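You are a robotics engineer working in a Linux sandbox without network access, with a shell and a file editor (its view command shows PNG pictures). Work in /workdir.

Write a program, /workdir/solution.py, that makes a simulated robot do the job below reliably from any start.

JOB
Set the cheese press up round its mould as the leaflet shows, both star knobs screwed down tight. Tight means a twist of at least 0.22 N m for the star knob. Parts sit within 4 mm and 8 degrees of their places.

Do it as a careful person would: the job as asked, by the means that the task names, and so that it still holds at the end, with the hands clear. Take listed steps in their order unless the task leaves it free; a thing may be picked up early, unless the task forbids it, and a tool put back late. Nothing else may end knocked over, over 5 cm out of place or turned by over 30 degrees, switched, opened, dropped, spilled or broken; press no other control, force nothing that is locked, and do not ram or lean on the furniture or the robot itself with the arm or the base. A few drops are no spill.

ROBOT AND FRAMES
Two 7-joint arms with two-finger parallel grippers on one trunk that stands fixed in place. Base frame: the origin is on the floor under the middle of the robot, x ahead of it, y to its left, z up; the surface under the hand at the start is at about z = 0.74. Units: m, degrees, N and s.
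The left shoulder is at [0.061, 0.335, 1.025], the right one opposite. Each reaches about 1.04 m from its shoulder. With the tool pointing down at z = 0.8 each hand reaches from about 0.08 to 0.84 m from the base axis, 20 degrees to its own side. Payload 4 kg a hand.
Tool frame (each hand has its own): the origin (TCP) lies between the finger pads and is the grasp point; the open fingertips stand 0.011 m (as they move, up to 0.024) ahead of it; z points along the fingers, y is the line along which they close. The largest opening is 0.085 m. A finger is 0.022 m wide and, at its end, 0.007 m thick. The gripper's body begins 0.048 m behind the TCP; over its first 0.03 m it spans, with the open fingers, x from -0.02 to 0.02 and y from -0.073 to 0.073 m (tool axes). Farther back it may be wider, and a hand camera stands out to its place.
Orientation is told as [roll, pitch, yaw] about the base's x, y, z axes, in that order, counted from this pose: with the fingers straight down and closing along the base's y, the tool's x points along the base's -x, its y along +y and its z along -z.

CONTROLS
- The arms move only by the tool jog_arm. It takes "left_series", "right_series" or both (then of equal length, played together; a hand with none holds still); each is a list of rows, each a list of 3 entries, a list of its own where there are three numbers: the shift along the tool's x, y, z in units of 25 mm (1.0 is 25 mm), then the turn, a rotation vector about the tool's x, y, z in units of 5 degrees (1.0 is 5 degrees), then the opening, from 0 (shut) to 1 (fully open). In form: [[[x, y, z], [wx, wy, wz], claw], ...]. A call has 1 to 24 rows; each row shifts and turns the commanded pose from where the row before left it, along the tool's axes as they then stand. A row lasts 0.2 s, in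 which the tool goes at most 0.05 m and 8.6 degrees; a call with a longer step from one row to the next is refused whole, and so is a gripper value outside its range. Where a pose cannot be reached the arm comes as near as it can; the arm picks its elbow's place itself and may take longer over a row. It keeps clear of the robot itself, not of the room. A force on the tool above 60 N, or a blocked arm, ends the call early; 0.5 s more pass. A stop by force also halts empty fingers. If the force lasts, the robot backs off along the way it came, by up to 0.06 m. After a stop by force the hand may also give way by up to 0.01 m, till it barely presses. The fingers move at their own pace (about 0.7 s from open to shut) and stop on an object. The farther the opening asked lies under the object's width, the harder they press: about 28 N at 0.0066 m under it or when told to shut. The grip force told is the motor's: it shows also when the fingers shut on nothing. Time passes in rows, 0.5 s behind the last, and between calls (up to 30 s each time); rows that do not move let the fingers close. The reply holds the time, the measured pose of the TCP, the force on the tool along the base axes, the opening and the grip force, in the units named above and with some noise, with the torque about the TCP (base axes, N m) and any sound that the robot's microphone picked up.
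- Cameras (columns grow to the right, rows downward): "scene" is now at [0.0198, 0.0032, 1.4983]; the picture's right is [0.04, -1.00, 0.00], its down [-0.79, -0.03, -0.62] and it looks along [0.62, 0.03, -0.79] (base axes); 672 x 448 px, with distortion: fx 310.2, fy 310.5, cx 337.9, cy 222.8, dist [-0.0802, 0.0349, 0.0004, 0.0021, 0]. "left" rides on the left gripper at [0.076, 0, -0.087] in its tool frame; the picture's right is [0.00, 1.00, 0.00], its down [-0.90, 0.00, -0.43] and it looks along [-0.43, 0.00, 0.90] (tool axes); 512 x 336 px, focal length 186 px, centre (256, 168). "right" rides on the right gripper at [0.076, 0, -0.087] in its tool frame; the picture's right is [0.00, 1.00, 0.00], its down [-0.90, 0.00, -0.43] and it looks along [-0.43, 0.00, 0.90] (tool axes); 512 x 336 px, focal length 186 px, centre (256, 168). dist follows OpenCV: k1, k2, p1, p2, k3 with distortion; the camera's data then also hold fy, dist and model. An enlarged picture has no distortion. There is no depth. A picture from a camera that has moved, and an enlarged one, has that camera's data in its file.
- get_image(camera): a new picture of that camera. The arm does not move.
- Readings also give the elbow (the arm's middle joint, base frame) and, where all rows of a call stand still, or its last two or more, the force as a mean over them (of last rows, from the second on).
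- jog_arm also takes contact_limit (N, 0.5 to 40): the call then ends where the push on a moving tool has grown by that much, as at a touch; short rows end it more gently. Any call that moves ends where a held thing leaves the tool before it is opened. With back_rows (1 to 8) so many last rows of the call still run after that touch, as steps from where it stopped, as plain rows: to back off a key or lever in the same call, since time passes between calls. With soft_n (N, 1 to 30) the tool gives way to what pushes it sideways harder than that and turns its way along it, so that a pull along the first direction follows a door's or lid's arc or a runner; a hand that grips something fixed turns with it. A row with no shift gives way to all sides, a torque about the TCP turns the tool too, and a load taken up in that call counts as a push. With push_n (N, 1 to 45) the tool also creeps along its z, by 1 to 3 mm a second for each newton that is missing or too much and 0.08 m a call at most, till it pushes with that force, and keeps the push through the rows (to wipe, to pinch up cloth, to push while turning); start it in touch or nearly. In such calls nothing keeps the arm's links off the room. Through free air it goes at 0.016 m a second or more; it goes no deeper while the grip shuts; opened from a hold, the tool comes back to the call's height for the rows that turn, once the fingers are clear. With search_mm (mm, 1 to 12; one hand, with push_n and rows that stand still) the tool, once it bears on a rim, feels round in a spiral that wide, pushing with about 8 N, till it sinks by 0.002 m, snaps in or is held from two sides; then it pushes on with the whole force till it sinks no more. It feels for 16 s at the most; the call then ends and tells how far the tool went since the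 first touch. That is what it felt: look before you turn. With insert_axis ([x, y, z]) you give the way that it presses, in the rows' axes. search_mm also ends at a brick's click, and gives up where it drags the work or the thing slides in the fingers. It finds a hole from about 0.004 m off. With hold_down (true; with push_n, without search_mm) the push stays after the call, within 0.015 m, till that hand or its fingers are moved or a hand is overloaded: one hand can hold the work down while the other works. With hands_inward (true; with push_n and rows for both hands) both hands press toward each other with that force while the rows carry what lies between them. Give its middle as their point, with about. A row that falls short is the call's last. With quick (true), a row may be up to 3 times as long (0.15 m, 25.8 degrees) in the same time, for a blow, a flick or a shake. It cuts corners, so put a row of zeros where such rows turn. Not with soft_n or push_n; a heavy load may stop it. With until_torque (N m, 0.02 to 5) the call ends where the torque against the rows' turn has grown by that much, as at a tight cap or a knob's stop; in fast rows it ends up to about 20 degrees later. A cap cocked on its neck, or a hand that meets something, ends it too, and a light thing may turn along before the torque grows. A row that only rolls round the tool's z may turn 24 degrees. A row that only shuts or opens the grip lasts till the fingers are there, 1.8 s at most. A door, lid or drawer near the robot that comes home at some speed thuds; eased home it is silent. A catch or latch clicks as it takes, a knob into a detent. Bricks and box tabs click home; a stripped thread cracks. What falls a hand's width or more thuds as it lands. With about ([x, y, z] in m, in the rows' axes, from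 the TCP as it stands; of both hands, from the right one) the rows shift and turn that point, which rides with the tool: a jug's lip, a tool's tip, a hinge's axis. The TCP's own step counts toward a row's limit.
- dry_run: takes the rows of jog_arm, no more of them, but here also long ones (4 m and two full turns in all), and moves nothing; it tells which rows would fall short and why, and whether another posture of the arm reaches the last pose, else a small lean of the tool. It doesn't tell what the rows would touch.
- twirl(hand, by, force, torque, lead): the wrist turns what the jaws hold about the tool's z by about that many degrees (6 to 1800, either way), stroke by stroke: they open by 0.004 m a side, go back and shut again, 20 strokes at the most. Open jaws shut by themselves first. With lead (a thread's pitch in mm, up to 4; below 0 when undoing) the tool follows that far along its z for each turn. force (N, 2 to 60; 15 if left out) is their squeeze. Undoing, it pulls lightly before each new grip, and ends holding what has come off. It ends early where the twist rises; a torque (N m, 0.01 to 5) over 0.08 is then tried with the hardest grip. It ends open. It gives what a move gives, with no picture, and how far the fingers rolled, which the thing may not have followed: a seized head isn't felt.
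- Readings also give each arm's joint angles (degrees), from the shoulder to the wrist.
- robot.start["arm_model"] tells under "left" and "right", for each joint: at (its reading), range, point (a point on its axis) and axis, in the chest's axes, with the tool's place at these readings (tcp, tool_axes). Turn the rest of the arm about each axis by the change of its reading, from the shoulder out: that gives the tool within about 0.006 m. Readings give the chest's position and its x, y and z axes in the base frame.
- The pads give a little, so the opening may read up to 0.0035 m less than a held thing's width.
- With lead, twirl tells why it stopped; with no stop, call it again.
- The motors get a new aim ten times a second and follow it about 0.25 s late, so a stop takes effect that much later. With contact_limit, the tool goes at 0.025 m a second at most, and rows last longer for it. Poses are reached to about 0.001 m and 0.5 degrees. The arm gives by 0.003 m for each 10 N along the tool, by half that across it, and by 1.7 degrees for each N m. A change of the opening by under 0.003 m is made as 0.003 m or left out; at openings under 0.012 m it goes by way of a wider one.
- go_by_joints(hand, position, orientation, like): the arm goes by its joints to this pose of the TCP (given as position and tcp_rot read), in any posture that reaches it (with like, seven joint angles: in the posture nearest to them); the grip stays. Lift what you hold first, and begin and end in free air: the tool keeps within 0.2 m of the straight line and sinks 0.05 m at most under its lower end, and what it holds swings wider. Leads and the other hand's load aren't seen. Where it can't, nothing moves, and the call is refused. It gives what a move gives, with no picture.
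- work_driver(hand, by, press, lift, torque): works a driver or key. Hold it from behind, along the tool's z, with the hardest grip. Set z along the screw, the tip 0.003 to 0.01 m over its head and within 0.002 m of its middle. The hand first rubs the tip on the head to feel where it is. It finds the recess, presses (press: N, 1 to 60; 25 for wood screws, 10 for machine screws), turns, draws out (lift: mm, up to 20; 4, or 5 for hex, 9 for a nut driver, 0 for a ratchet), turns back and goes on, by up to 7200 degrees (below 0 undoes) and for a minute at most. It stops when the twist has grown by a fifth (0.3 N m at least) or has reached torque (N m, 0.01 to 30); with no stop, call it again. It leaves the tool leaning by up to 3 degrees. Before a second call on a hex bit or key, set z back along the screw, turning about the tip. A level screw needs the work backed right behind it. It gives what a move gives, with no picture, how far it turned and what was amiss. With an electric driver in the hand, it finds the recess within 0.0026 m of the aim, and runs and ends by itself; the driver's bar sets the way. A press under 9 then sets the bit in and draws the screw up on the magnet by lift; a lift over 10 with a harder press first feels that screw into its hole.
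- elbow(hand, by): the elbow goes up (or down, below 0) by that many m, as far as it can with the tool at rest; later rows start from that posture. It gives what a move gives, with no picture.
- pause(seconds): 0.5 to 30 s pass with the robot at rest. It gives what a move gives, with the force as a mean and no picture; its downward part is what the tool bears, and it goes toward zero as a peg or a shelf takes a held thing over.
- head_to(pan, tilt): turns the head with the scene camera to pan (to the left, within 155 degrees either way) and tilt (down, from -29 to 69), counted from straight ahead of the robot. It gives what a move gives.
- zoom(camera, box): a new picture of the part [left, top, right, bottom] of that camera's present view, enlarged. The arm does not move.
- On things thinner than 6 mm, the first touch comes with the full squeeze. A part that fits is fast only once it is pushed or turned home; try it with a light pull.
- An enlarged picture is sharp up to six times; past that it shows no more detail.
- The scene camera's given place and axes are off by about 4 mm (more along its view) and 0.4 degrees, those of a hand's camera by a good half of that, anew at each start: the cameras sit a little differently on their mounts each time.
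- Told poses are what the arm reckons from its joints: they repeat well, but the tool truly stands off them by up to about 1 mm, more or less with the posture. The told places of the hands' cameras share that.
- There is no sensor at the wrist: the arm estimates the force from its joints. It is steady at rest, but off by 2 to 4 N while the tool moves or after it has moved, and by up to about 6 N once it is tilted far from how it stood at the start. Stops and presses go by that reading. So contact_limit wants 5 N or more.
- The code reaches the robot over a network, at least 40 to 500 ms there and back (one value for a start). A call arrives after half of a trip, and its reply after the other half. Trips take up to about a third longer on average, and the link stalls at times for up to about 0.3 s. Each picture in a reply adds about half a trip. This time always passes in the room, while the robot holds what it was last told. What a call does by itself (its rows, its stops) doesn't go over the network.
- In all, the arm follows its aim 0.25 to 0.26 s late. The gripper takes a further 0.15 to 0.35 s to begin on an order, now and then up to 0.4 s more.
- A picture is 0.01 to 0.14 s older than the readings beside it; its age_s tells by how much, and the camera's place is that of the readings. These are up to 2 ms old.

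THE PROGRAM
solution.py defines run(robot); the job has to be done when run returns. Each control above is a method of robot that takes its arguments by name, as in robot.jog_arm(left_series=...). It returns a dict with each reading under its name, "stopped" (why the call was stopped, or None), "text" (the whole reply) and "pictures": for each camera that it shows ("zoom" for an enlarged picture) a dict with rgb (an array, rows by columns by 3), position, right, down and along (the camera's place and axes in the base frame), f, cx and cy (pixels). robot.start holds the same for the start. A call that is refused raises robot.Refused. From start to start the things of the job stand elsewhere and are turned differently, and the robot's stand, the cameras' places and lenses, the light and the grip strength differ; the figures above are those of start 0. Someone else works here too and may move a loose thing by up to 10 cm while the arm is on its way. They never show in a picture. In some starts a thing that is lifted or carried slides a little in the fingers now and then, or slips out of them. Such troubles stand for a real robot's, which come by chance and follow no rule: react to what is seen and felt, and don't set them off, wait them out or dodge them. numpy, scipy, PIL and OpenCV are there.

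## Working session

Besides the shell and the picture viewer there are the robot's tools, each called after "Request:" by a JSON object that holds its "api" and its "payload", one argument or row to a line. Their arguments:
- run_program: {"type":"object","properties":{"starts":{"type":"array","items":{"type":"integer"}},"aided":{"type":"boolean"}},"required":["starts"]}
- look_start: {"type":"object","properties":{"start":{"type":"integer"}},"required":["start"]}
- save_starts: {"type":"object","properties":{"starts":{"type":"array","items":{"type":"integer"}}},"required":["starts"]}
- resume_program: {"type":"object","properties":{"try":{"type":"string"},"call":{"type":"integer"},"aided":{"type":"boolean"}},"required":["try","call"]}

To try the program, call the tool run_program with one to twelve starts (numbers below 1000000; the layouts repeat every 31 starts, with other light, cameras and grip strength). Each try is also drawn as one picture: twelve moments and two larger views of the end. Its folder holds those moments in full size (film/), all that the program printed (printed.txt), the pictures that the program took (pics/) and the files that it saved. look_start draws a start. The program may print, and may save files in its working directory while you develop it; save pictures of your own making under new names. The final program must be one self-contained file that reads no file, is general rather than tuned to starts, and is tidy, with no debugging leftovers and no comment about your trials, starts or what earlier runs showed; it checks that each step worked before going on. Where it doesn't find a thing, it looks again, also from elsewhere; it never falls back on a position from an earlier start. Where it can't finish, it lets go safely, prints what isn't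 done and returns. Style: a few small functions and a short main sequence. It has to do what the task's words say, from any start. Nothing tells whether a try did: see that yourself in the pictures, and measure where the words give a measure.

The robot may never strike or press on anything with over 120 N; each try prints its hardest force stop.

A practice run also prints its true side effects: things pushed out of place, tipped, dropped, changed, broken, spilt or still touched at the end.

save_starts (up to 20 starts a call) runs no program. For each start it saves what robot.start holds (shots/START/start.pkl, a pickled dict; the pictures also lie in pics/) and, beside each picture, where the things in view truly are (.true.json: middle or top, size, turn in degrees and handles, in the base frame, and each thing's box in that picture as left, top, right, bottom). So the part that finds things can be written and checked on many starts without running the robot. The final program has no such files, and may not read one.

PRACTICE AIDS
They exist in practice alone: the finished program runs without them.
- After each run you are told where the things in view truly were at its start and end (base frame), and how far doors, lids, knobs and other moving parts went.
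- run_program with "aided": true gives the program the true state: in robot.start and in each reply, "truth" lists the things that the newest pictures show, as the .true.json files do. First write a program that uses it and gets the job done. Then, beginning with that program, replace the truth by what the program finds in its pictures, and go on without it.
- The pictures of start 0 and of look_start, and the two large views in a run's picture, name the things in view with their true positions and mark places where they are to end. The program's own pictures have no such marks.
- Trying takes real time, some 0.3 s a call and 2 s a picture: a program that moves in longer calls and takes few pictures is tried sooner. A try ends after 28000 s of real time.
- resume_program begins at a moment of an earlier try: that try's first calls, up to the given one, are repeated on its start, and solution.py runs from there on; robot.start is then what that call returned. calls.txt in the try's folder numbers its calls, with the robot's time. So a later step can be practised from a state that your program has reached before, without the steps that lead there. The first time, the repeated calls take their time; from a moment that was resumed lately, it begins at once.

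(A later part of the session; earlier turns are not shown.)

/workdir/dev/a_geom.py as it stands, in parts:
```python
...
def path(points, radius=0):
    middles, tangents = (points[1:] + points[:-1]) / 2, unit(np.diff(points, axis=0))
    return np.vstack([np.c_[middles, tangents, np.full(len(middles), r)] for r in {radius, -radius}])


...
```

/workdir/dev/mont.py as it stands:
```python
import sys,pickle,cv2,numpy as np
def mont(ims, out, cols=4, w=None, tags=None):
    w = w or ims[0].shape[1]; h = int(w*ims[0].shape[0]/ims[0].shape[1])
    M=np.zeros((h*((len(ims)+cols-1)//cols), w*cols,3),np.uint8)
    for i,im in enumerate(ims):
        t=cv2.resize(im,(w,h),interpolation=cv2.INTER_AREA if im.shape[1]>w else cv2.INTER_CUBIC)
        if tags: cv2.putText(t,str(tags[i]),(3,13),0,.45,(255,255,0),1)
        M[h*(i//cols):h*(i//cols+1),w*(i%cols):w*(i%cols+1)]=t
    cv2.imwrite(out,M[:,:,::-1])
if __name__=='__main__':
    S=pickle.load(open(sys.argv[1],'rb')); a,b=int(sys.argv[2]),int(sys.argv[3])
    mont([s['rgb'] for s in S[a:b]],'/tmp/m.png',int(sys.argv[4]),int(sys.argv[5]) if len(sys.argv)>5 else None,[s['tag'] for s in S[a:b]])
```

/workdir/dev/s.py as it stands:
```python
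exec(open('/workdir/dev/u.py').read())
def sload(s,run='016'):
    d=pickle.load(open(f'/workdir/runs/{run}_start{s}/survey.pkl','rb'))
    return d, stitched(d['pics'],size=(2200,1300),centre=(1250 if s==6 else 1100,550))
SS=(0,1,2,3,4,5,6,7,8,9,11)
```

View /tmp/m.png

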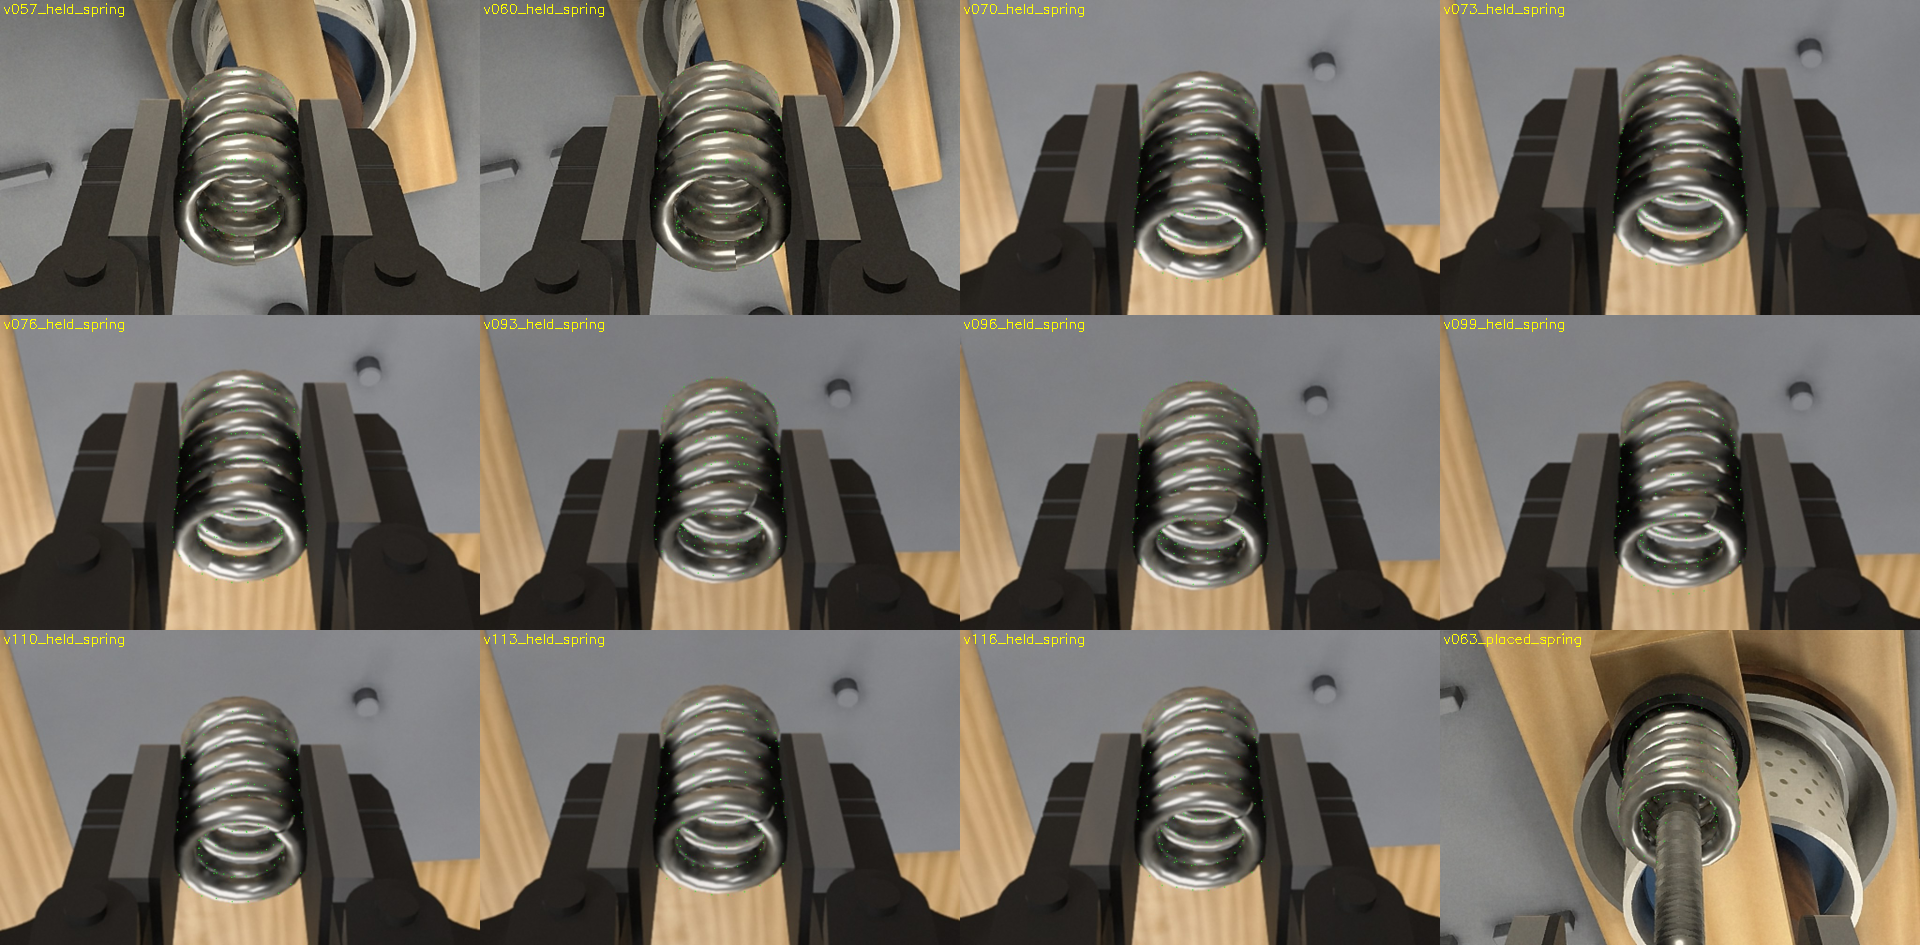

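```bash
cd /workdir; for s in 32 34 42; do echo == $s; grep -E "held|host|lowered|felt|placed|TROUBLE|plan " runs/026_start$s/log.txt | sed -E 's/^\[([0-9]+) r[0-9]+ c[0-9]+\] +/\1 /; s/  +/ /g; s/\[ /[/g' | awk '/lowered/{sub(/\] \[.*/,"]")} {print}' | cut -c1-105 | awk '/ plan /{printf "\n"} {printf "%s | ", $0}' | sed -E 's/ \| [0-9]+ / | /g; s/-0\. /0 /g; s/ 0\. / 0 /g' | cut -c1-640; echo; done
```

```text
== 32

99 plan tray 2.46 (left 24.92 24.92 -32.49 -52.68) | held tray 0.58 1 [0.7 -1.43 -2.72 4.06 1.95 -0.47] 3.20 | host base 0.56 [-0.57 -0.06 0 0 0 0.05] [-0.01 0.58 0 ] | lowered [0.41 0.5 2.57 0.23 0.09 -0.01] | held tray 0.57 1 [0.26 0.02 0.02 -0.16 0.1 0.21] 3.20 | host base 0.55 [-0.14 0.16 0 0 0 0.08] [0.18 0.12 0 ] | lowered [0.2 0 1.37 -0.08 0 0 ] | placed tray 0.68 [0.93 0.29 -0.52 0 0.23 0 ] [0.15 -1.15 20.91] 0.25 | 
170 plan mould 0.00 (right 0.00 0.00 -54.83 -39.89) | held mould 0.63 1 [-1.12 0 0.8 -0.05 0.07 0 ] 68.80 | host tray 0.56 [-0.31 -0.47 0.01 0 0 0 ] [-0.29 -0.8 20.01] | lowered [0.69 0.15 0.23 0.06 -0.01 -0.11] | placed mould 0.63 [-0.98 -0.52 -0.3 -0.06 0.2 0 ] [-0.58 -0.49 24.73] 0.20 | 
216 plan follower 0.23 (right 18.17 0.00 -138.90 5.11) | held follower 0.61 1 [-0.7 0.05 0.43 0.31 0.25 0 ] 20.20 | host mould 0.63 [-0.15 -0.26 0 0 0 0 ] [-0.82 -0.32 24.8 ] | lowered [0.43 -0.21 -0.47 0.01 -0.05 0.1 ] | placed follower 0.57 [-0.87 -0.28 -0.33 0.1 -0.21 0 ] [-1.27 0.13 53.5 ] 0.28 | 
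277 plan pusher block 1.09 (left 12.00 12.00 0.18 -54.89) | held pusher block 0.68 1 [0.74 -0.05 0.22 0.29 0.3 0.12] 39.60 | host follower 0.38 [-0.1 1.27 0 0 0 0 ] [0 0.12 54.3 ] | lowered [-0.17 0.38 -0.06 -0.3 -0.1 -0.19] | placed pusher block 0.66 [-0.76 0.51 0.08 0.21 -0.05 0 ] [0.75 0.92 62.53] 0.18 | 
319 plan pale bar 2.70 (right 0.00 0.00 90.08 95.11) | held pale bar 0.73 1 [-0.29 0.02 0.21 -0.01 -0.08 -0.29] 28.10 | host base 0.38 [0.26 -0.62 0 0 0. -0.12] [-0.64 -0.2 0 ] | lowered [0.75 1.06 28.69 -0.16 -0.22 0 ] | held pale bar 0.75 1 [0.28 0.02 0.1 0.17 -5.8 0.47] 28.10 | host base 0.46 [1.11 -0.49 0 0.01 0 0.26] [-0.58 -1.06 0 ] | lowered [-0.07 0.14 36.11 0.22 0.01 0.16] | STOP right jog_arm stopped in row 2 (right hand): it sank and bears again, or is held from two sides; | felt [0.33 1.64 -0.09 0.9 0.27 -0.72] [1.6 0.2 0.9] [-0.13 0.05 0.23] | placed pale bar 0.78 [-0.65 -1.41 -1.71 -1.39 -0.08 -0.02] [0.69 0.37 94.73] 
408 plan spring cup 3.10 (left 12.00 12.00 -24.80 80.25) | held spring cup 0.72 1 [-0.59 0.01 0.68 0.02 -0.06 0.01] 28.10 | host base 0.55 [-0.4 0.11 0 0 0 -0.46] [0.15 0.39 0 ] | lowered [0.49 -0.26 -0.31 0.14 0 -0.05] | placed spring cup 0.73 [-0.53 -0.06 -0.4 -0.55 0.31 0 ] [82.07 0.09 109.77] 0.51 | 
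470 plan spring cup 3.09 (right 12.00 12.00 45.17 79.79) | held spring cup 0.75 1 [0.25 0.05 0.83 0.11 -0.34 0.03] 28.10 | host base 0.65 [0.55 0.96 0 0 0 0.1 ] [0.91 -0.63 0 ] | lowered [-0.05 -0.14 -0.15 0.15 -0.12 0.25] | placed spring cup 0.83 [-0.71 -0.56 0.02 -0.47 0.33 0 ] [-82.86 0.76 110.38] 0.39 | 
529 plan spring 1.48 (left 0.00 0.00 -91.02 -100.11) | held spring 0.51 1 [0.47 -0.01 -0.09 0.01 0.23 -0.03] 22.00 | host base 0.60 [-0.12 -0.27 0 0 0. -0.01] [-0.26 0.14 0 ] | lowered [0.21 -0.09 -0.57 -0.21 0.13 -0.09] | placed spring 0.50 [-0.23 -1.39 3.63 -0.96 -0.96 0.2 ] [80.74 0.25 117.55] 1.44 | TROUBLE the spring is not where it was seen | 
641 plan spring 1.18 (right 0.00 0.00 107.06 -85.12) | held spring 0.55 1 [1.91 -0.02 -3.34 -0.4 4.12 0.03] 21.60 | host base 0.54 [-0.35 0.77 0 0 0. 0.32] [0.8 0.28 0 ] | lowered [0.76 -0.8 2.48 -0.02 0 0.2 ] | placed spring 0.43 [-0.41 -1.01 -4.85 0.86 -0.35 -0.05] [-84.12 -0.15 112.14] 0.91 | 
696 plan pin 0.00 (right 0.00 0.00 -94.83 95.20) | held pin 0.62 1 [-0.59 -0.02 -0.33 0.05 0.64 0 ] 7.90 | host pale bar 0.69 [0.68 -2.94 0 0. 0 0 ] [-2.29 -0.04 96.5 ] | lowered [0.21 -0.55 -1.13 0.32 0.28 -0.2 ] | placed pin 0.72 [-0.71 1.11 2.29 -0.2 -0.22 0 ] [-1.3 0.71 101.66] 0.13 | 
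739 plan dark bar 1.22 (right 8.60 12.00 89.29 95.20) | held dark bar 0.66 1 [0.44 0 0.07 -0.03 0.37 -0.17] 28.10 | host base 0.56 [-0.46 -1.66 0 0 0 -0.35] [-1.62 0.61 0 ] | lowered [0.56 0 -0.56 0.27 0.05 0.14] | placed dark bar 0.68 [-0.32 -0.96 -1.3 -0.79 -0.3 -0.02] [-0.82 -0.08 142.65] 0.57 | 
790 plan knob 0.32 (left 0.00 0.00 -33.82 -85.16) | held knob 0.66 1 [1.12 -0.02 -1.11 -0.16 0.73 0.33] 33.10 | host base 0.67 [0.77 0.96 0 0 0 0.14] [0.89 -0.85 0 ] | lowered [0.21 -0.46 0.12 -0.22 -0.16 0.15] | placed knob 0.61 [-0.53 0.16 0.37 -0.51 0.52 -2.01] [81.94 0.34 164.48] 0.82 | 
842 plan knob 0.75 (right 0.00 0.00 -85.83 94.99) | held knob 0.72 1 [0.71 0.01 -0.95 0.53 0.75 -0.08] 33.80 | host base 0.56 [-0.33 0.12 0 0 0 0.43] [0.14 0.32 0 ] | lowered [0.18 0.96 0.38 0.24 0.16 0.21] | placed knob 0.68 [-0.59 -0.78 0.28 0.05 -0.16 -0.65] [-81.92 0.52 164.67] 0.29 | TROUBLE the knob is not where it was | TROUBLE the knob is not where it was seen | TROUBLE the knob is not where it was seen | TROUBLE the knob is not where it was seen | TROUBLE the knob is not where it was seen | TROUBLE the knob is not where it was seen | TROUBLE the knob is not where it was seen | TROUBLE the knob is not where it was seen | TRO

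== 34

70 plan tray 1.81 (left 22.00 22.00 -124.41 -44.25) | held tray 0.63 1 [0.02 -1.28 -0.81 4.56 0.04 0 ] 3.20 | host base 0.61 [-1.67 -0.45 0 0 0 -0.06] [-0.43 1.68 0 ] | lowered [0.68 0.23 1.13 -0.2 0.15 0.25] | placed tray 0.71 [0.24 0.51 -0.22 0.01 -0.12 0 ] [0.45 -1.02 21.14] 0.19 | 
128 plan mould 0.46 (right 0.00 0.00 110.56 135.69) | held mould 0.66 1 [-0.34 0.01 -2.05 -0.09 0.56 0 ] 68.80 | host tray 0.47 [0.74 0.64 0 0. 0 0. ] [1.07 -1.76 20. ] | lowered [-0.14 0.36 1.68 0.18 0.05 -0.09] | placed mould 0.66 [0.67 -0.35 -0.25 0.1 0.12 0 ] [1.2 -2.26 26.22] 0.33 | 
172 plan follower 0.70 (right 0.00 0.00 110.59 135.69) | held follower 0.60 1 [-0.25 -0.01 -0.72 -0.22 0.26 0 ] 20.00 | host mould 0.52 [0.32 -0.58 0 0. 0 0 ] [0.62 -2.58 24.8 ] | lowered [0.64 0.21 0.78 0.06 0.03 0.01] | placed follower 0.59 [0.41 -0.28 -0.62 0.26 0.15 0 ] [0.58 -3.61 54.45] 0.36 | 
224 plan pusher block 0.41 (left 0.00 0.00 90.59 0.69) | held pusher block 0.79 1 [-0.21 0.01 0.22 0.05 0.44 0 ] 40.00 | host follower 0.46 [-2.12 -0.54 0 0 0. 0 ] [0.07 -1.48 54.3 ] | lowered [0.51 -0.17 0.39 0.15 -0.14 0.01] | placed pusher block 0.70 [-0.36 -0.6 0.62 -0.18 -0.19 0 ] [-0.61 -1.72 63.51] 0.33 | 
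265 plan pale bar 1.50 (left 0.00 0.00 -89.31 -89.31) | held pale bar 0.78 1 [-1.12 0.02 -0.12 0.1 0.07 -0.04] 28.00 | host base 0.29 [1.19 1.25 0 0 0 -0.01] [1.24 -1.21 0 ] | lowered [0.07 0.03 0.12 -0.27 -0.1 0.06] | placed pale bar 0.71 [-0.21 -0.3 0.41 0.31 -0.44 0.05] [-0.4 0.1 97.03] 0.54 | 
310 plan spring cup 3.10 (left 12.00 12.00 -9.41 -74.32) | held spring cup 0.75 1 [-0.57 0.02 0.15 0.04 0.24 0.01] 28.00 | host base 0.65 [0.27 -0.56 0 0. 0 0.23] [-0.56 -0.27 0 ] | lowered [0.15 0.78 -0.98 0.12 -0.2 -0.22] | placed spring cup 0.80 [-0.82 -0.75 0.57 0.31 0.1 0 ] [82.39 0.55 110.1 ] 0.44 | 
365 plan spring cup 3.10 (right 12.00 12.00 10.54 -74.09) | held spring cup 0.79 1 [-0.7 0.01 -0.31 0.2 -0.01 -0.03] 28.00 | host base 0.69 [-0.03 1.92 0.01 -0.01 -0.01 -0.26] [1.92 0 0.01] | lowered [0.2 0.18 -0.62 -0.07 0.28 -0.11] | placed spring cup 0.82 [-0.3 1.04 0.97 0.6 -0.41 0 ] [-81.12 0.19 110.83] 0.55 | 
423 plan spring 3.23 (left 0.00 0.00 -109.21 60.65) | held spring 0.50 1 [0.28 -0.02 -0.06 -0.5 2.45 0 ] 22.00 | host base 0.51 [-0.18 -2.47 0 0. 0 -0.03] [-2.47 0.2 0 ] | lowered [0.17 0.19 -0.92 0.09 0.06 0.13] | placed spring 0.41 [-2.95 -2.36 -5.22 -0.15 -0.16 -0.07] [80.19 2.82 108.38] 0.12 | TROUBLE the spring is not where it was seen | TROUBLE the spring is not where it was seen | TROUBLE the spring is not where it was seen | 
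614 plan spring 8.78 (right 45.66 45.00 -85.97 90.62) | held spring 0.53 1 [1.09 -0.02 0 -0.22 1.77 -0.29] 21.20 | host base 0.47 [0.59 1.44 0 0. 0 0.15] [1.43 -0.6 0 ] | lowered [0.51 -0.25 1.02 0.17 -0.07 -0.14] | placed spring 0.51 [-0.16 -0.43 4.21 0.51 0.21 0.01] [-82.91 -0.44 119.76] 0.69 | 
678 plan pin 0.47 (right 0.00 0.00 110.58 90.76) | held pin 0.61 1 [2.06 -0.01 -2.7 -0.07 0.22 0 ] 8.00 | host pale bar 0.69 [0.1 -0.08 0 0 0 0 ] [-0.48 0 96.5 ] | lowered [-0.27 0.33 12.81 0.02 0.03 -0.16] | held pin 0.60 1 [-0.03 -0.01 0.06 0.01 0.01 -0.02] 8.00 | host pale bar 0.70 [0.1 0.09 0 0. 0 0 ] [-0.4 -0.1 96.5] | lowered [0.33 -0.49 12.74 0.03 0.04 0.34] | STOP right jog_arm stopped in row 2 (right hand): it sank and bears again, or is held from two sides; | felt [0.93 1.81 1.64 0.13 -0.06 0.24] [0.6 1.5 1.4] [0.12 0.2 0.04] | placed pin 0.66 [-0.05 0.39 2.19 0.15 -0.1 0 ] [1.93 -1.06 104.33] 0.32 | 
737 plan dark bar 1.86 (right 12.00 12.00 94.96 -89.24) | held dark bar 0.66 1 [0.6 0.03 -1.01 0.04 -0.67 -0.15] 28.00 | host base 0.35 [0.3 0.76 0 0 0 -0.09] [0.76 -0.31 0 ] | lowered [0.03 0 1.46 0.27 -0.17 0.05] | placed dark bar 0.66 [-0.23 -0.74 -0.14 -0.39 -0.06 -0.07] [-0.65 0.1 145.83] 0.26 | 
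789 plan knob 0.32 (left 0.00 0.00 91.68 -89.33) | held knob 0.69 1 [1.18 0.02 0.27 0.22 0.59 -0.29] 33.20 | host base 0.65 [-0.91 -1.57 0 0 0 0.05] [-1.56 0.93 0 ] | lowered [0.47 -0.33 0.73 0.01 0.08 -0.07] | placed knob 0.63 [-0.6 -0.38 0.21 -0.9 0.35 3.84] [81.55 0.15 164.95] 0.98 | 
839 plan knob 0.32 (right 0.00 0.00 -35.06 90.72) | held knob 0.72 1 [0.94 0.03 -1.84 0.47 0.82 -0.29] 34.00 | host base 0.67 [1.04 0.72 0 0 0 -0.01] [0.71 -1.05 0 ] | lowered [-0.73 1.47 1.23 0.02 -0.02 0.28] | placed knob 0.66 [0.18 -0.23 0.73 0.33 0.08 0.04] [-81.09 0.49 165.94] 0.36 | TROUBLE the base is not where it was | TROUBLE the base is not where it was | TROUBLE the base is not where it was | TROUBLE the knob is not where it was | TROUBLE the knob is not where it was seen | TROUBLE the knob is not where it was seen | TROUBLE the knob is not where it was seen | TROUBLE the knob is not where it was seen | TROUBLE the knob i

== 42

80 plan tray 2.19 (left 24.92 24.92 47.58 58.84) | held tray 0.47 2 [-1.98 -1.18 0.47 2.44 2.09 -0.84] 3.00 | host base 0.50 [0.92 -1.73 0 0 0.01 -0.84] [-1.75 -0.89 0 ] | lowered [-0.12 -0.07 0.94 -0.14 0 0.06] | placed tray 0.63 [-0.87 -0.27 0.01 -0.16 0.34 0 ] [-0.36 0.96 21.02] 0.46 | 
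140 plan mould 6.41 (right 33.00 33.00 -125.09 180.34) | STOP right jog_arm stopped in row 20 (right hand): the held thing left the tool; the commanded pose i | TROUBLE the mould slipped out | 
208 plan mould 6.42 (right 33.00 33.00 49.92 0.34) | held mould 0.62 1 [0.16 -0.01 0.65 0.31 -2.88 0.24] 68.80 | host tray 0.72 [0.39 -0.46 0 0 0 0 ] [-0.82 0.57 20. ] | lowered [0.06 0.51 1.73 0.07 -0.12 -0.06] | placed mould 0.62 [1.47 0.13 -1.24 0.26 -2.9 0 ] [-0.14 -1.06 25.29] 3.04 | 
251 plan follower 2.57 (right 22.00 22.00 -50.08 30.34) | held follower 0.51 1 [0.11 -0.02 0.05 -0.1 0.46 0 ] 19.40 | host mould 0.67 [-2.1 -0.49 0 0 0 0 ] [-0.62 1.04 24.8 ] | lowered [-0.57 -0.04 0.05 0.24 -0.04 0.37] | placed follower 0.66 [-0.87 -0.35 -1.23 -0.05 -0.24 0 ] [-0.8 2.47 53.14] 0.34 | 
309 plan pusher block 3.52 (left 33.00 33.00 29.91 15.34) | held pusher block 0.56 1 [0.24 -0.04 0.58 -0.07 -1.17 0.04] 39.10 | host follower 0.39 [-0.64 -0.06 0 0 0 0 ] [-0.85 3.11 54.3 ] | lowered [0.31 0.14 -0.49 0.24 -0.07 0.03] | placed pusher block 0.50 [-0.29 0.2 0.02 0.19 -0.37 0 ] [-0.34 3.04 62.05] 0.61 | 
348 plan pale bar 8.27 (left 22.00 22.00 -89.63 -89.66) | held pale bar 0.84 1 [-0.24 0.01 1.45 -0.22 0.79 -0.24] 28.10 | host base 0.41 [-0.97 1.69 0 0 0.01 0.13] [1.69 0.96 0 ] | lowered [0.85 0.37 34.99 -0.4 0.1 -0.26] | held pale bar 0.83 1 [-0.09 0 0.22 -0.03 0.12 0.09] 28.10 | host base 0.43 [-0.22 -0.05 0 0 0 -0.08] [-0.05 0.22 0 ] | lowered [0.34 -0.05 0.14 -0.01 -0.19 0.14] | placed pale bar 0.78 [-0.61 0.85 -0.37 -0.35 0.53 -0.18] [0.78 0.13 96.27] 0.50 | 
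407 plan spring cup 3.55 (left 4.36 33.00 -5.42 120.39) | held spring cup 0.79 1 [-0.02 0 2.24 -0.05 -0.34 0.04] 28.10 | host base 0.52 [1.58 -2.77 0 -0.01 0.01 -0.24] [-2.78 -1.56 0 ] | lowered [0 -0.05 0.04 -0.21 0.09 -0.05] | placed spring cup 0.76 [-0.12 -0.63 0.11 -0.39 -0.08 0 ] [81.47 0.22 110.68] 0.60 | 
464 plan spring cup 3.64 (right 2.83 33.00 -2.32 -104.86) | held spring cup 0.78 1 [-1.25 0.03 0.28 0.32 -0.87 -0.11] 27.40 | host base 0.66 [-0.88 1.77 0 0.01 0 -0.06] [1.77 0.87 0 ] | lowered [0.75 -0.04 -0.14 -0.1 0.12 0.13] | placed spring cup 0.82 [-0.73 0.21 0.07 0.14 -0.25 0 ] [-82.19 0.09 110.4 ] 0.14 | 
521 plan spring 1.72 (left 12.00 12.00 -38.14 -14.91) | held spring 0.55 1 [1.21 0.02 -1.02 -0.48 -0.11 -0.12] 21.70 | host base 0.55 [-1.49 -0.53 0 0 0. 0.1 ] [-0.53 1.49 0 ] | lowered [0.74 0.16 0.24 0.02 0.11 0.12] | placed spring 0.48 [-0.04 2.57 -2.7 0.82 -1.1 0.06] [85.03 -0.6 112.05] 1.30 | 
578 plan spring 2.29 (right 22.00 22.00 -43.26 30.19) | held spring 0.57 1 [3.1 -0.06 -0.79 0.12 -0.19 0.18] 22.00 | host base 0.61 [1.67 -0.08 0 0. 0 -0.18] [-0.08 -1.67 0 ] | lowered [0.47 0.09 0.21 -0.03 -0.15 0 ] | placed spring 0.42 [-0.95 -0.85 -3.53 0.52 0.01 0.03] [-83.07 0.43 111.19] 0.51 | 
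624 plan pin 3.01 (left 22.00 22.00 -55.11 -59.99) | held pin 0.48 1 [-3.07 0.01 0.1 0.33 2.16 0.12] 8.00 | host pale bar 0.59 [-0.84 0.45 0 0 0. 0 ] [1.23 0.97 96.5 ] | lowered [0.52 0.02 8.33 -0.01 -0.3 -0.15] | held pin 0.53 1 [-0.58 -0.02 0.52 -0.36 -1.92 -0.03] 8.00 | host pale bar 0.63 [-0.14 0.18 0 0 0. 0 ] [1.41 1.11 96.5 ] | lowered [-0.02 0.13 -1.26 -0.02 -0.03 0.39] | placed pin 0.56 [0.12 -1.32 1.13 -1. -0.25 0 ] [0.2 0.97 100.37] 1.06 | 
683 plan dark bar 6.58 (left 33.00 33.00 94.87 90.01) | held dark bar 0.74 1 [-1.13 -0.04 0.3 0.21 -0.15 0.02] 28.10 | host base 0.40 [0.07 -0.49 0 0 0 0.06] [-0.49 -0.07 0 ] | lowered [0.39 -0.52 0.6 0.15 0.17 -0.2 ] | placed dark bar 0.65 [-0.12 -0.88 -0.05 -0.11 -0.08 -0.06] [-1.33 -0.1 145.02] 0.09 | 
727 plan knob 0.98 (left 12.00 12.00 -15.35 -29.93) | held knob 0.48 1 [0.87 -0.04 0.14 -0.02 -2.1 -0.9 ] 32.30 | host base 0.55 [-1.35 0.92 0 0 0 0.14] [0.92 1.35 0 ] | lowered [1.61 0.01 -0.44 0.19 0.01 0.02] | placed knob 0.64 [-0.77 -0.21 0.85 -0.37 -0.08 3.82] [82.2 -0.76 164.41] 0.20 | 
778 plan knob 1.60 (right 22.00 22.00 42.28 30.21) | held knob 0.68 1 [1.16 0.02 -0.46 -0.18 -0.11 -0.22] 33.80 | host base 0.61 [1.24 -0.07 0 0 0 -0.11] [-0.07 -1.23 0 ] | lowered [0.25 -0.25 0.69 0.07 -0.06 0.2 ] | placed knob 0.62 [-0.9 -0.08 -0.68 -0.29 0.41 0.12] [-82.58 0.7 164.01] 0.41 | TROUBLE the knob is not where it was | 
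1202 plan knob 0.92 (left 12.00 12.00 -9.19 -25.50) | held knob 0.38 2 [-1.84 0.15 6.4 0.15 -5.35 -0.04] 33.10 | host base 0.15 [6.19 -0.88 0 0 0 -0.31] [-1.36 -6.13 0 ] | TROUBLE the base is not where it was | TROUBLE the base is not where it was seen | TROUBLE the knob is not where it was seen | TROUBLE the knob is not where it was seen | TROUBLE the knob is not where it was seen | TROUBLE the knob is not where it was seen | TROUBLE the knob is not where it was seen | TROUBLE the knob could not be put in its place | TROUBLE the base is not where it was seen | TROUBLE the base is not where it was seen | TROUBLE the base is not wher
```

```bash
cd /workdir; grep -E "spring 0|tilts|TROUBLE|sides" runs/026_start34/log.txt | sed -n '/423\|42[0-9] /,$p' | head -32 | cut -c1-150;  grep -E "spring 0|tilts|TROUBLE|sides" runs/026_start32/log.txt | grep -B3 -A6 "TROUBLE the spring" | cut -c1-150; ls runs/026_start34 | grep -E "see_spring.jpg|survey|sides" | tr '\n' ' '; ls runs/026_start32 | grep -E "see_spring.jpg|survey|sides" | tr '\n' ' '; python3 - <<'E'
import cv2,glob,sys
sys.path.insert(0,'/workdir/dev')
from mont import mont
F=sorted(glob.glob('/workdir/runs/026_start34/v*see_spring.jpg'))+sorted(glob.glob('/workdir/runs/026_start32/v*see_spring.jpg'))
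mont([cv2.imread(f)[:,:,::-1] for f in F],'/tmp/m.png',4,440,[f[22:-4] for f in F])
E
```

```text
[423 r638 c113]   tilts [(1, 0.48), (26, 0.35), (90, 0.23)]
[423 r639 c114] inspect spring 0.52 2 [475.22 395.15 749.95] 1.64 [-7.9  -9.48  2.89]
[437 r655 c118] check spring 0.46 [-0.91 -0.59  0.09 -0.12 -0.3  -0.  ]
[450 r678 c118] held spring 0.50 1 [ 0.28 -0.02 -0.06 -0.5   2.45 -0.  ] 22.00
[467 r719 c121] placed spring 0.41 [-2.95 -2.36 -5.22 -0.15 -0.16 -0.07] [ 80.19   2.82 108.38] 0.12
[477 r747 c128]   tilts [(4, 0.43), (25, 0.36), (89, 0.16)]
[477 r750 c129] inspect spring 0.47 2 [565.54 129.84 862.21] 2.60 [-0.95  0.16 -1.4 ]
[493 r775 c134]   tilts [(2, 0.04), (25, 0.04), (88, 0.03)]
[493 r776 c135] inspect spring 0.05 2 [494.92 408.78 752.75] 27.90 [15.67 14.41  3.67]
[493 r776 c135] TROUBLE the spring is not where it was seen
[505 r818 c144]   survey spring 0.73 ([671.48 159.01 761.31] 5.25)
[526 r838 c149]   tilts [(4, 0.04), (24, 0.08), (91, 0.08)]
[526 r839 c150] inspect spring 0.09 2 [669.87 167.78 742.81] 22.71 [-4.8   4.49 -5.74]
[526 r839 c150] TROUBLE the spring is not where it was seen
[541 r863 c158]   survey spring 0.72 ([671.58 159.   761.31] 4.97)
[561 r883 c163]   tilts [(1, 0.05), (22, 0.06), (90, 0.09)]
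[561 r884 c164] inspect spring 0.10 2 [670.1  162.66 757.45] 89.38 [12.35  3.76 -3.71]
[561 r884 c164] TROUBLE the spring is not where it was seen
[576 r909 c172]   survey spring 0.72 ([671.6  159.01 761.33] 5.09)
[602 r939 c176]   sides spring 0.52 [ 582.55 -375.65  748.58]
[614 r952 c180]   tilts [(0, 0.21), (26, 0.27), (88, 0.32)]
[614 r953 c181] inspect spring 0.38 2 [ 585.94 -388.02  752.48] 89.34 [2.46 1.44 4.06]
[626 r965 c184] check spring 0.55 [-0.2  -3.01  0.14 -0.08 -0.02  0.72]
[639 r984 c185] held spring 0.53 1 [ 1.09 -0.02  0.   -0.22  1.77 -0.29] 21.20
[655 r1020 c187] placed spring 0.51 [-0.16 -0.43  4.21  0.51  0.21  0.01] [-82.91  -0.44 119.76] 0.69
[664 r1034 c193]   tilts [(2, 0.49), (24, 0.38), (89, 0.23)]
[664 r1035 c194] inspect spring 0.48 2 [568.91 -32.95 865.84] 0.76 [-0.16  0.73  0.25]
[678 r1048 c196]   tilts [(0, 0.53), (88, 0.11)]
[717 r1123 c200]   STOP right jog_arm stopped in row 2 (right hand): it sank and bears again, or is held from two sides; the commande [568.3  48.3 916
[727 r1136 c203]   tilts [(0, 0.65), (88, 0.14)]
[737 r1147 c206]   tilts [(1, 0.74), (1, 0.74), (6, 0.64)]
[789 r1228 c216]   tilts [(1, 0.58), (0, 0.58), (22, 0.27)]
[583 r914 c135] inspect spring 0.41 2 [591.48  25.4  863.27] 1.93 [-0.66  0.36 -0.66]
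[607 r941 c140]   tilts [(2, 0.07), (25, 0.07), (88, 0.12)]
[607 r942 c141] inspect spring 0.12 2 [ 685.17 -353.89  764.3 ] 87.77 [15.46 13.44  3.93]
[607 r942 c141] TROUBLE the spring is not where it was seen
[621 r968 c149]   survey spring 0.88 ([ 615.12 -349.04  761.72] 0.56)
[641 r987 c154]   tilts [(0, 0.49), (25, 0.35), (92, 0.23)]
[641 r988 c155] inspect spring 0.50 2 [ 601.94 -348.51  751.17] 1.27 [-13.03   0.81   3.29]
[655 r1002 c158] check spring 0.41 [ 0.08 -0.32 -0.   -0.26 -0.26 -0.01]
[669 r1024 c159] held spring 0.55 1 [ 1.91 -0.02 -3.34 -0.4   4.12  0.03] 21.60
[688 r1058 c162] placed spring 0.43 [-0.41 -1.01 -4.85  0.86 -0.35 -0.05] [-84.12  -0.15 112.14] 0.91
v001_survey.jpg v050_see_spring.jpg v051_see_spring.jpg v057_see_spring.jpg v058_see_spring.jpg v059_see_spring.jpg v060_see_spring.jpg v061_survey.jpg v062_see_spring.jpg v063_see_spring.jpg v064_survey.jpg v065_see_spring.jpg v066_see_spring.jpg v067_survey.jpg v068_sides.jpg v069_sides.jpg v070_see_spring.jpg v071_see_spring.jpg v077_see_spring.jpg v078_see_spring.jpg v192_survey.jpg v195_survey.jpg v196_sides.jpg v197_sides.jpg v200_survey.jpg v203_survey.jpg v204_sides.jpg v205_sides.jpg v208_survey.jpg v001_survey.jpg v056_see_spring.jpg v057_see_spring.jpg v063_see_spring.jpg v064_see_spring.jpg v065_see_spring.jpg v066_see_spring.jpg v067_survey.jpg v068_see_spring.jpg v069_see_spring.jpg v171_survey.jpg v173_survey.jpg v174_sides.jpg v175_sides.jpg v178_survey.jpg v180_survey.jpg v181_sides.jpg v182_sides.jpg v185_survey.jpg 
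```

View /tmp/m.png

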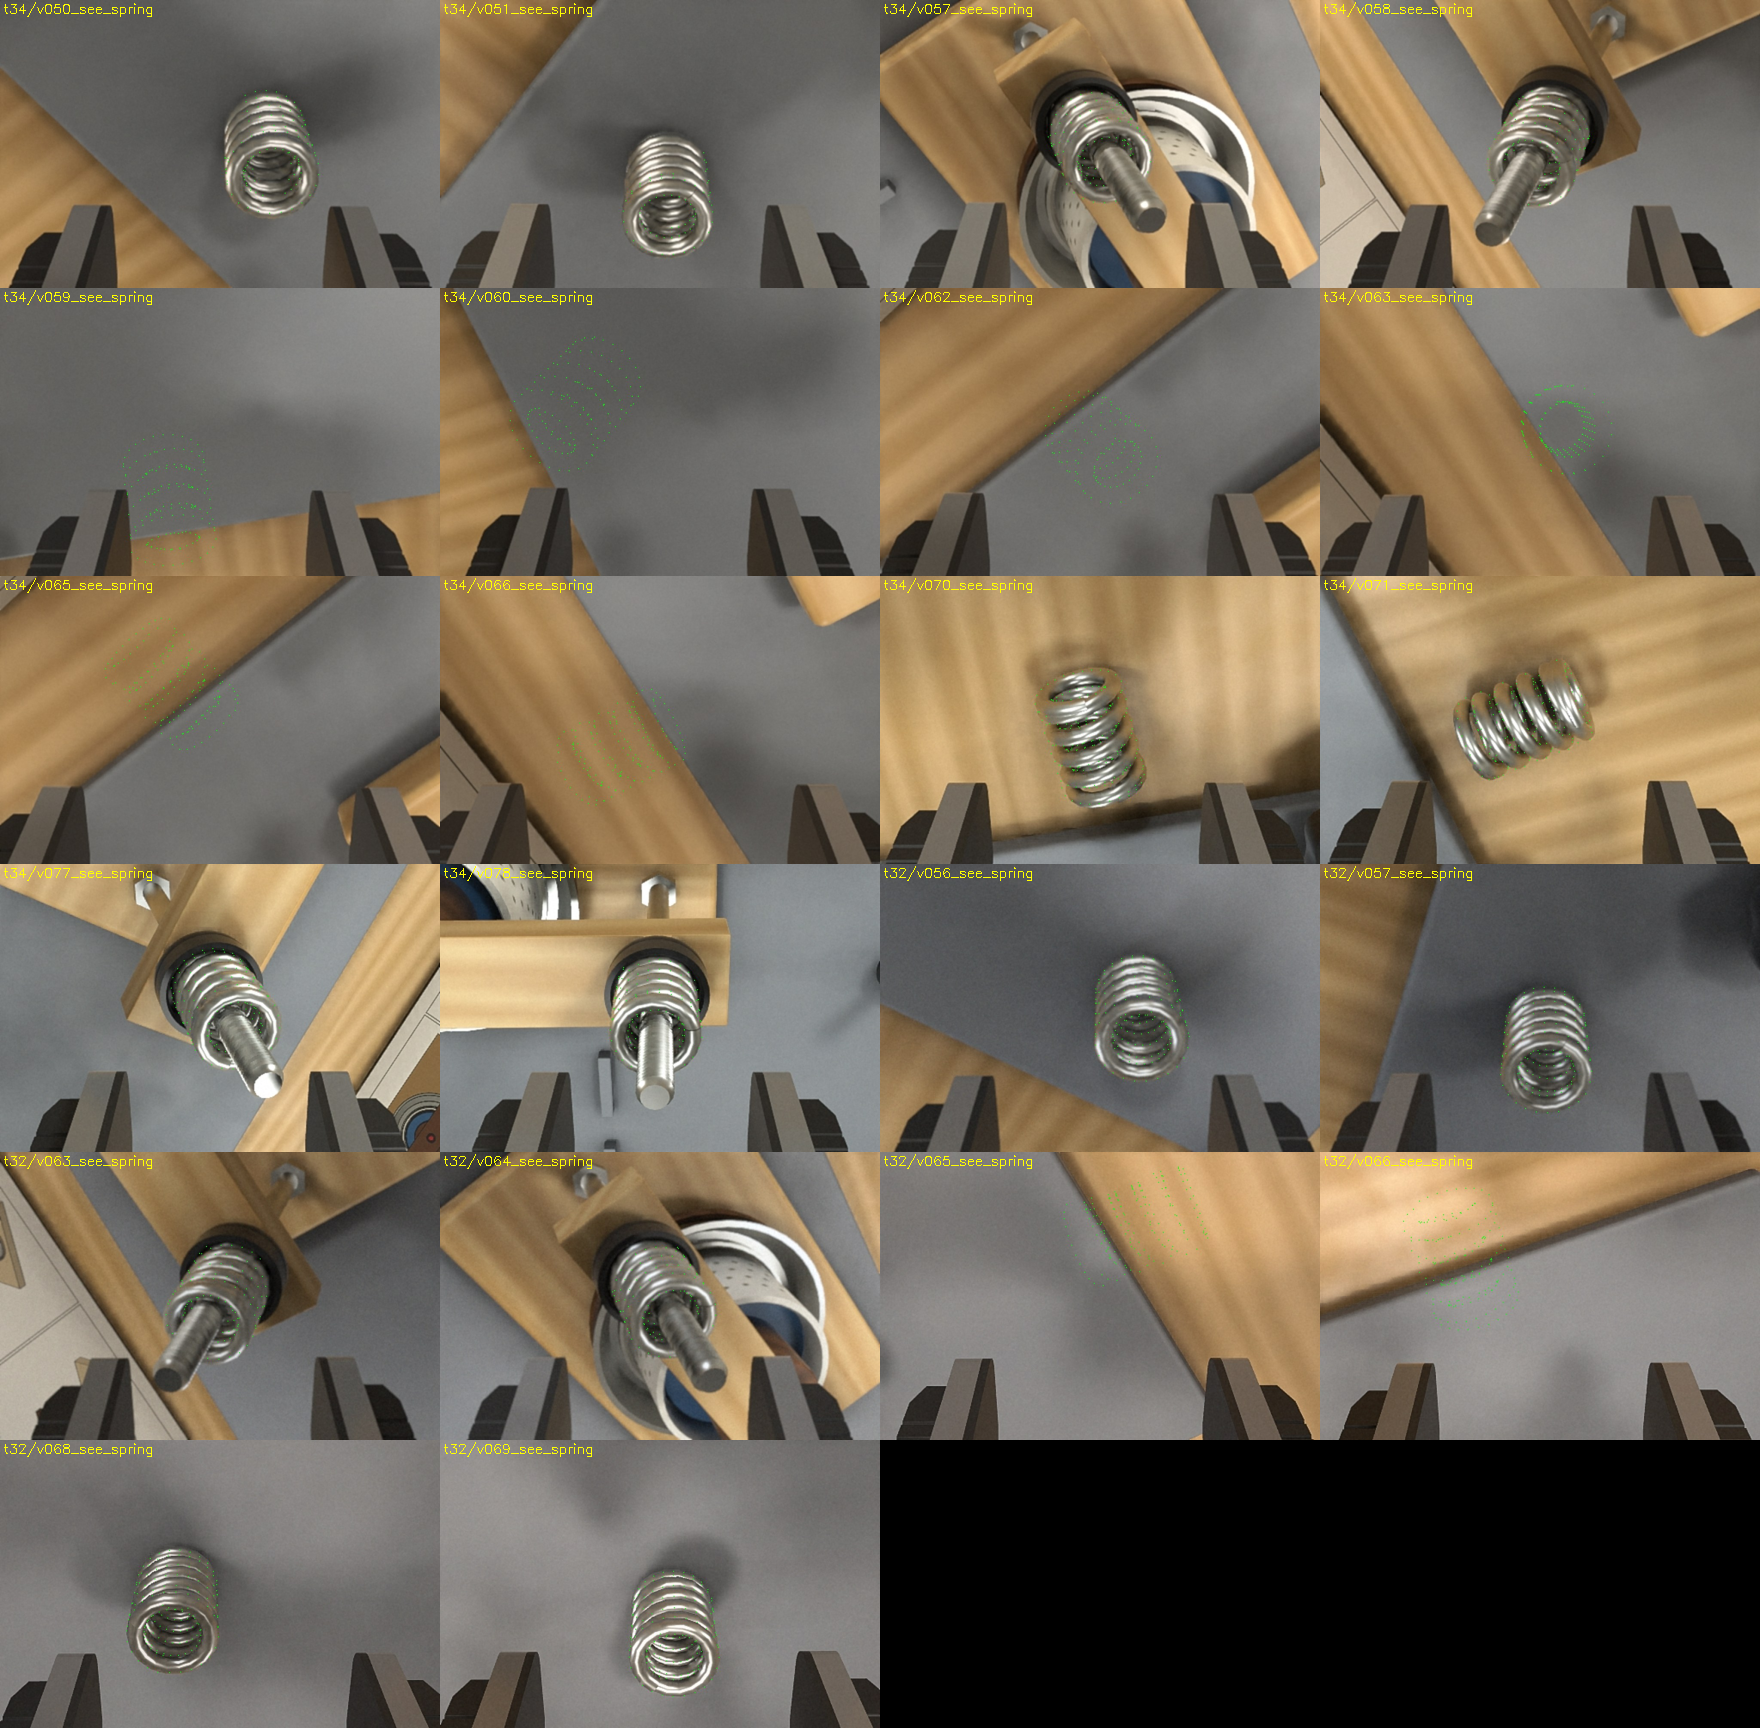

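```bash
cd /workdir; ls /tmp/t*.py; cat /tmp/t3.py; python3 - <<'E'
import cv2,numpy as np
a=cv2.imread('/workdir/runs/026_start34/v061_survey.jpg'); b=cv2.imread('/workdir/runs/026_start36/v030_survey.jpg')
print(a.shape)
cv2.imwrite('/tmp/m.png',np.vstack([a[150:750],b[50:600]]))
E
```

```text
/tmp/t1.py
/tmp/t2.py
/tmp/t3.py
/tmp/t4.py
/tmp/t5.py
exec(open('/workdir/dev/s.py').read())
from multiprocessing import Pool
cv2.setNumThreads(1)
LEVEL=1
def one(s):
    np.set_printoptions(precision=1,suppress=True); out=[]; P=lambda *a: out.append(' '.join(fmt(x) for x in a))
    d,v=sload(s); t0=time.process_time()
    board,leaf=make_board(),make_leaflet()
    board.pose,sc=find_board(v)
    if LEVEL:
        seen=refine(board.shape,board.pose,[v],stiff(3,.3),(5,4,3,2,2,1.5))
        board.pose=frame((*seen[:2,3],TABLE))@turn(heading(seen[:3,0])*Z)
        v.pose=board.pose@inv(seen)@v.pose
    leaf.pose,s2=find_leaflet(v,board)
    tb=[t for t in d['truth'] if t['name']=='grey parts board'][0]
    off=board.pose[:2,3]-np.array(tb['centre'][:2])*1000
    P('==',s,sc,s2,off,heading(board.pose[:3,0]),tb['yaw'],'leaf',apply(inv(board.pose),leaf.pose[:3,3]),heading(leaf.pose[:3,0]),time.process_time()-t0)
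    col=tones(v,board); known=[leaf]
    parts=[make_base(),make_tray(),make_mould(),make_follower(),make_pusher(),make_bar('pale bar',14,4.37),make_bar('dark bar',12,5),make_pin()]+[m() for m in (make_cup,make_spring,make_knob) for _ in range(2)]
    parts.sort(key=lambda p:list(TONES).index(p.name))
    im=draw(v,board.shape,board.pose,k=1); draw(v,leaf.shape,leaf.pose,k=1,im=im)
    E=[]
    for p in parts:
        t0=time.process_time()
        F=sightings(p,v,col,board,known)
        if not F: P('  NONE',p.name); continue
        p.pose=F[0][1]
        known.append(p)
        draw(v,p.shape,p.pose,k=1,im=im)
        C=np.array([t['centre'] for t in d['truth'] if t['name']==NAMES[p.name]])*1000
        def err(pose):
            e=apply(pose,p.height/2*Z)-C-np.r_[off,0]; return e[np.linalg.norm(e,axis=1).argmin()]
        e=err(p.pose); wrong=[f for f in F[1:] if np.linalg.norm(err(f[1]))>25]; E.append(e)
        margin=F[0][0]-wrong[0][0] if wrong else 9.
        if np.linalg.norm(e)>8 or margin<.15 or angle(p.pose[:3,2],Z)>45 or os.environ.get('ALL'):
            P('  BAD' if np.linalg.norm(e)>20 else '     ',f'{p.name:12s}',e,'tilt',angle(p.pose[:3,2],Z),F[0][2:],'| false',wrong[0][2:] if wrong else '','margin',margin,'t',time.process_time()-t0)
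    P('   median abs err',np.median(np.abs(E),0),'cpu',time.process_time())
    cv2.imwrite(f'/tmp/sv{s}.png',im[:,:,::-1])
    return '\n'.join(out)
if __name__=='__main__':
    with Pool(2,maxtasksperchild=1) as pool:
        for o in pool.map(one,[int(a) for a in sys.argv[1:]] or SS,1): print(o)
(803, 1804, 3)
```

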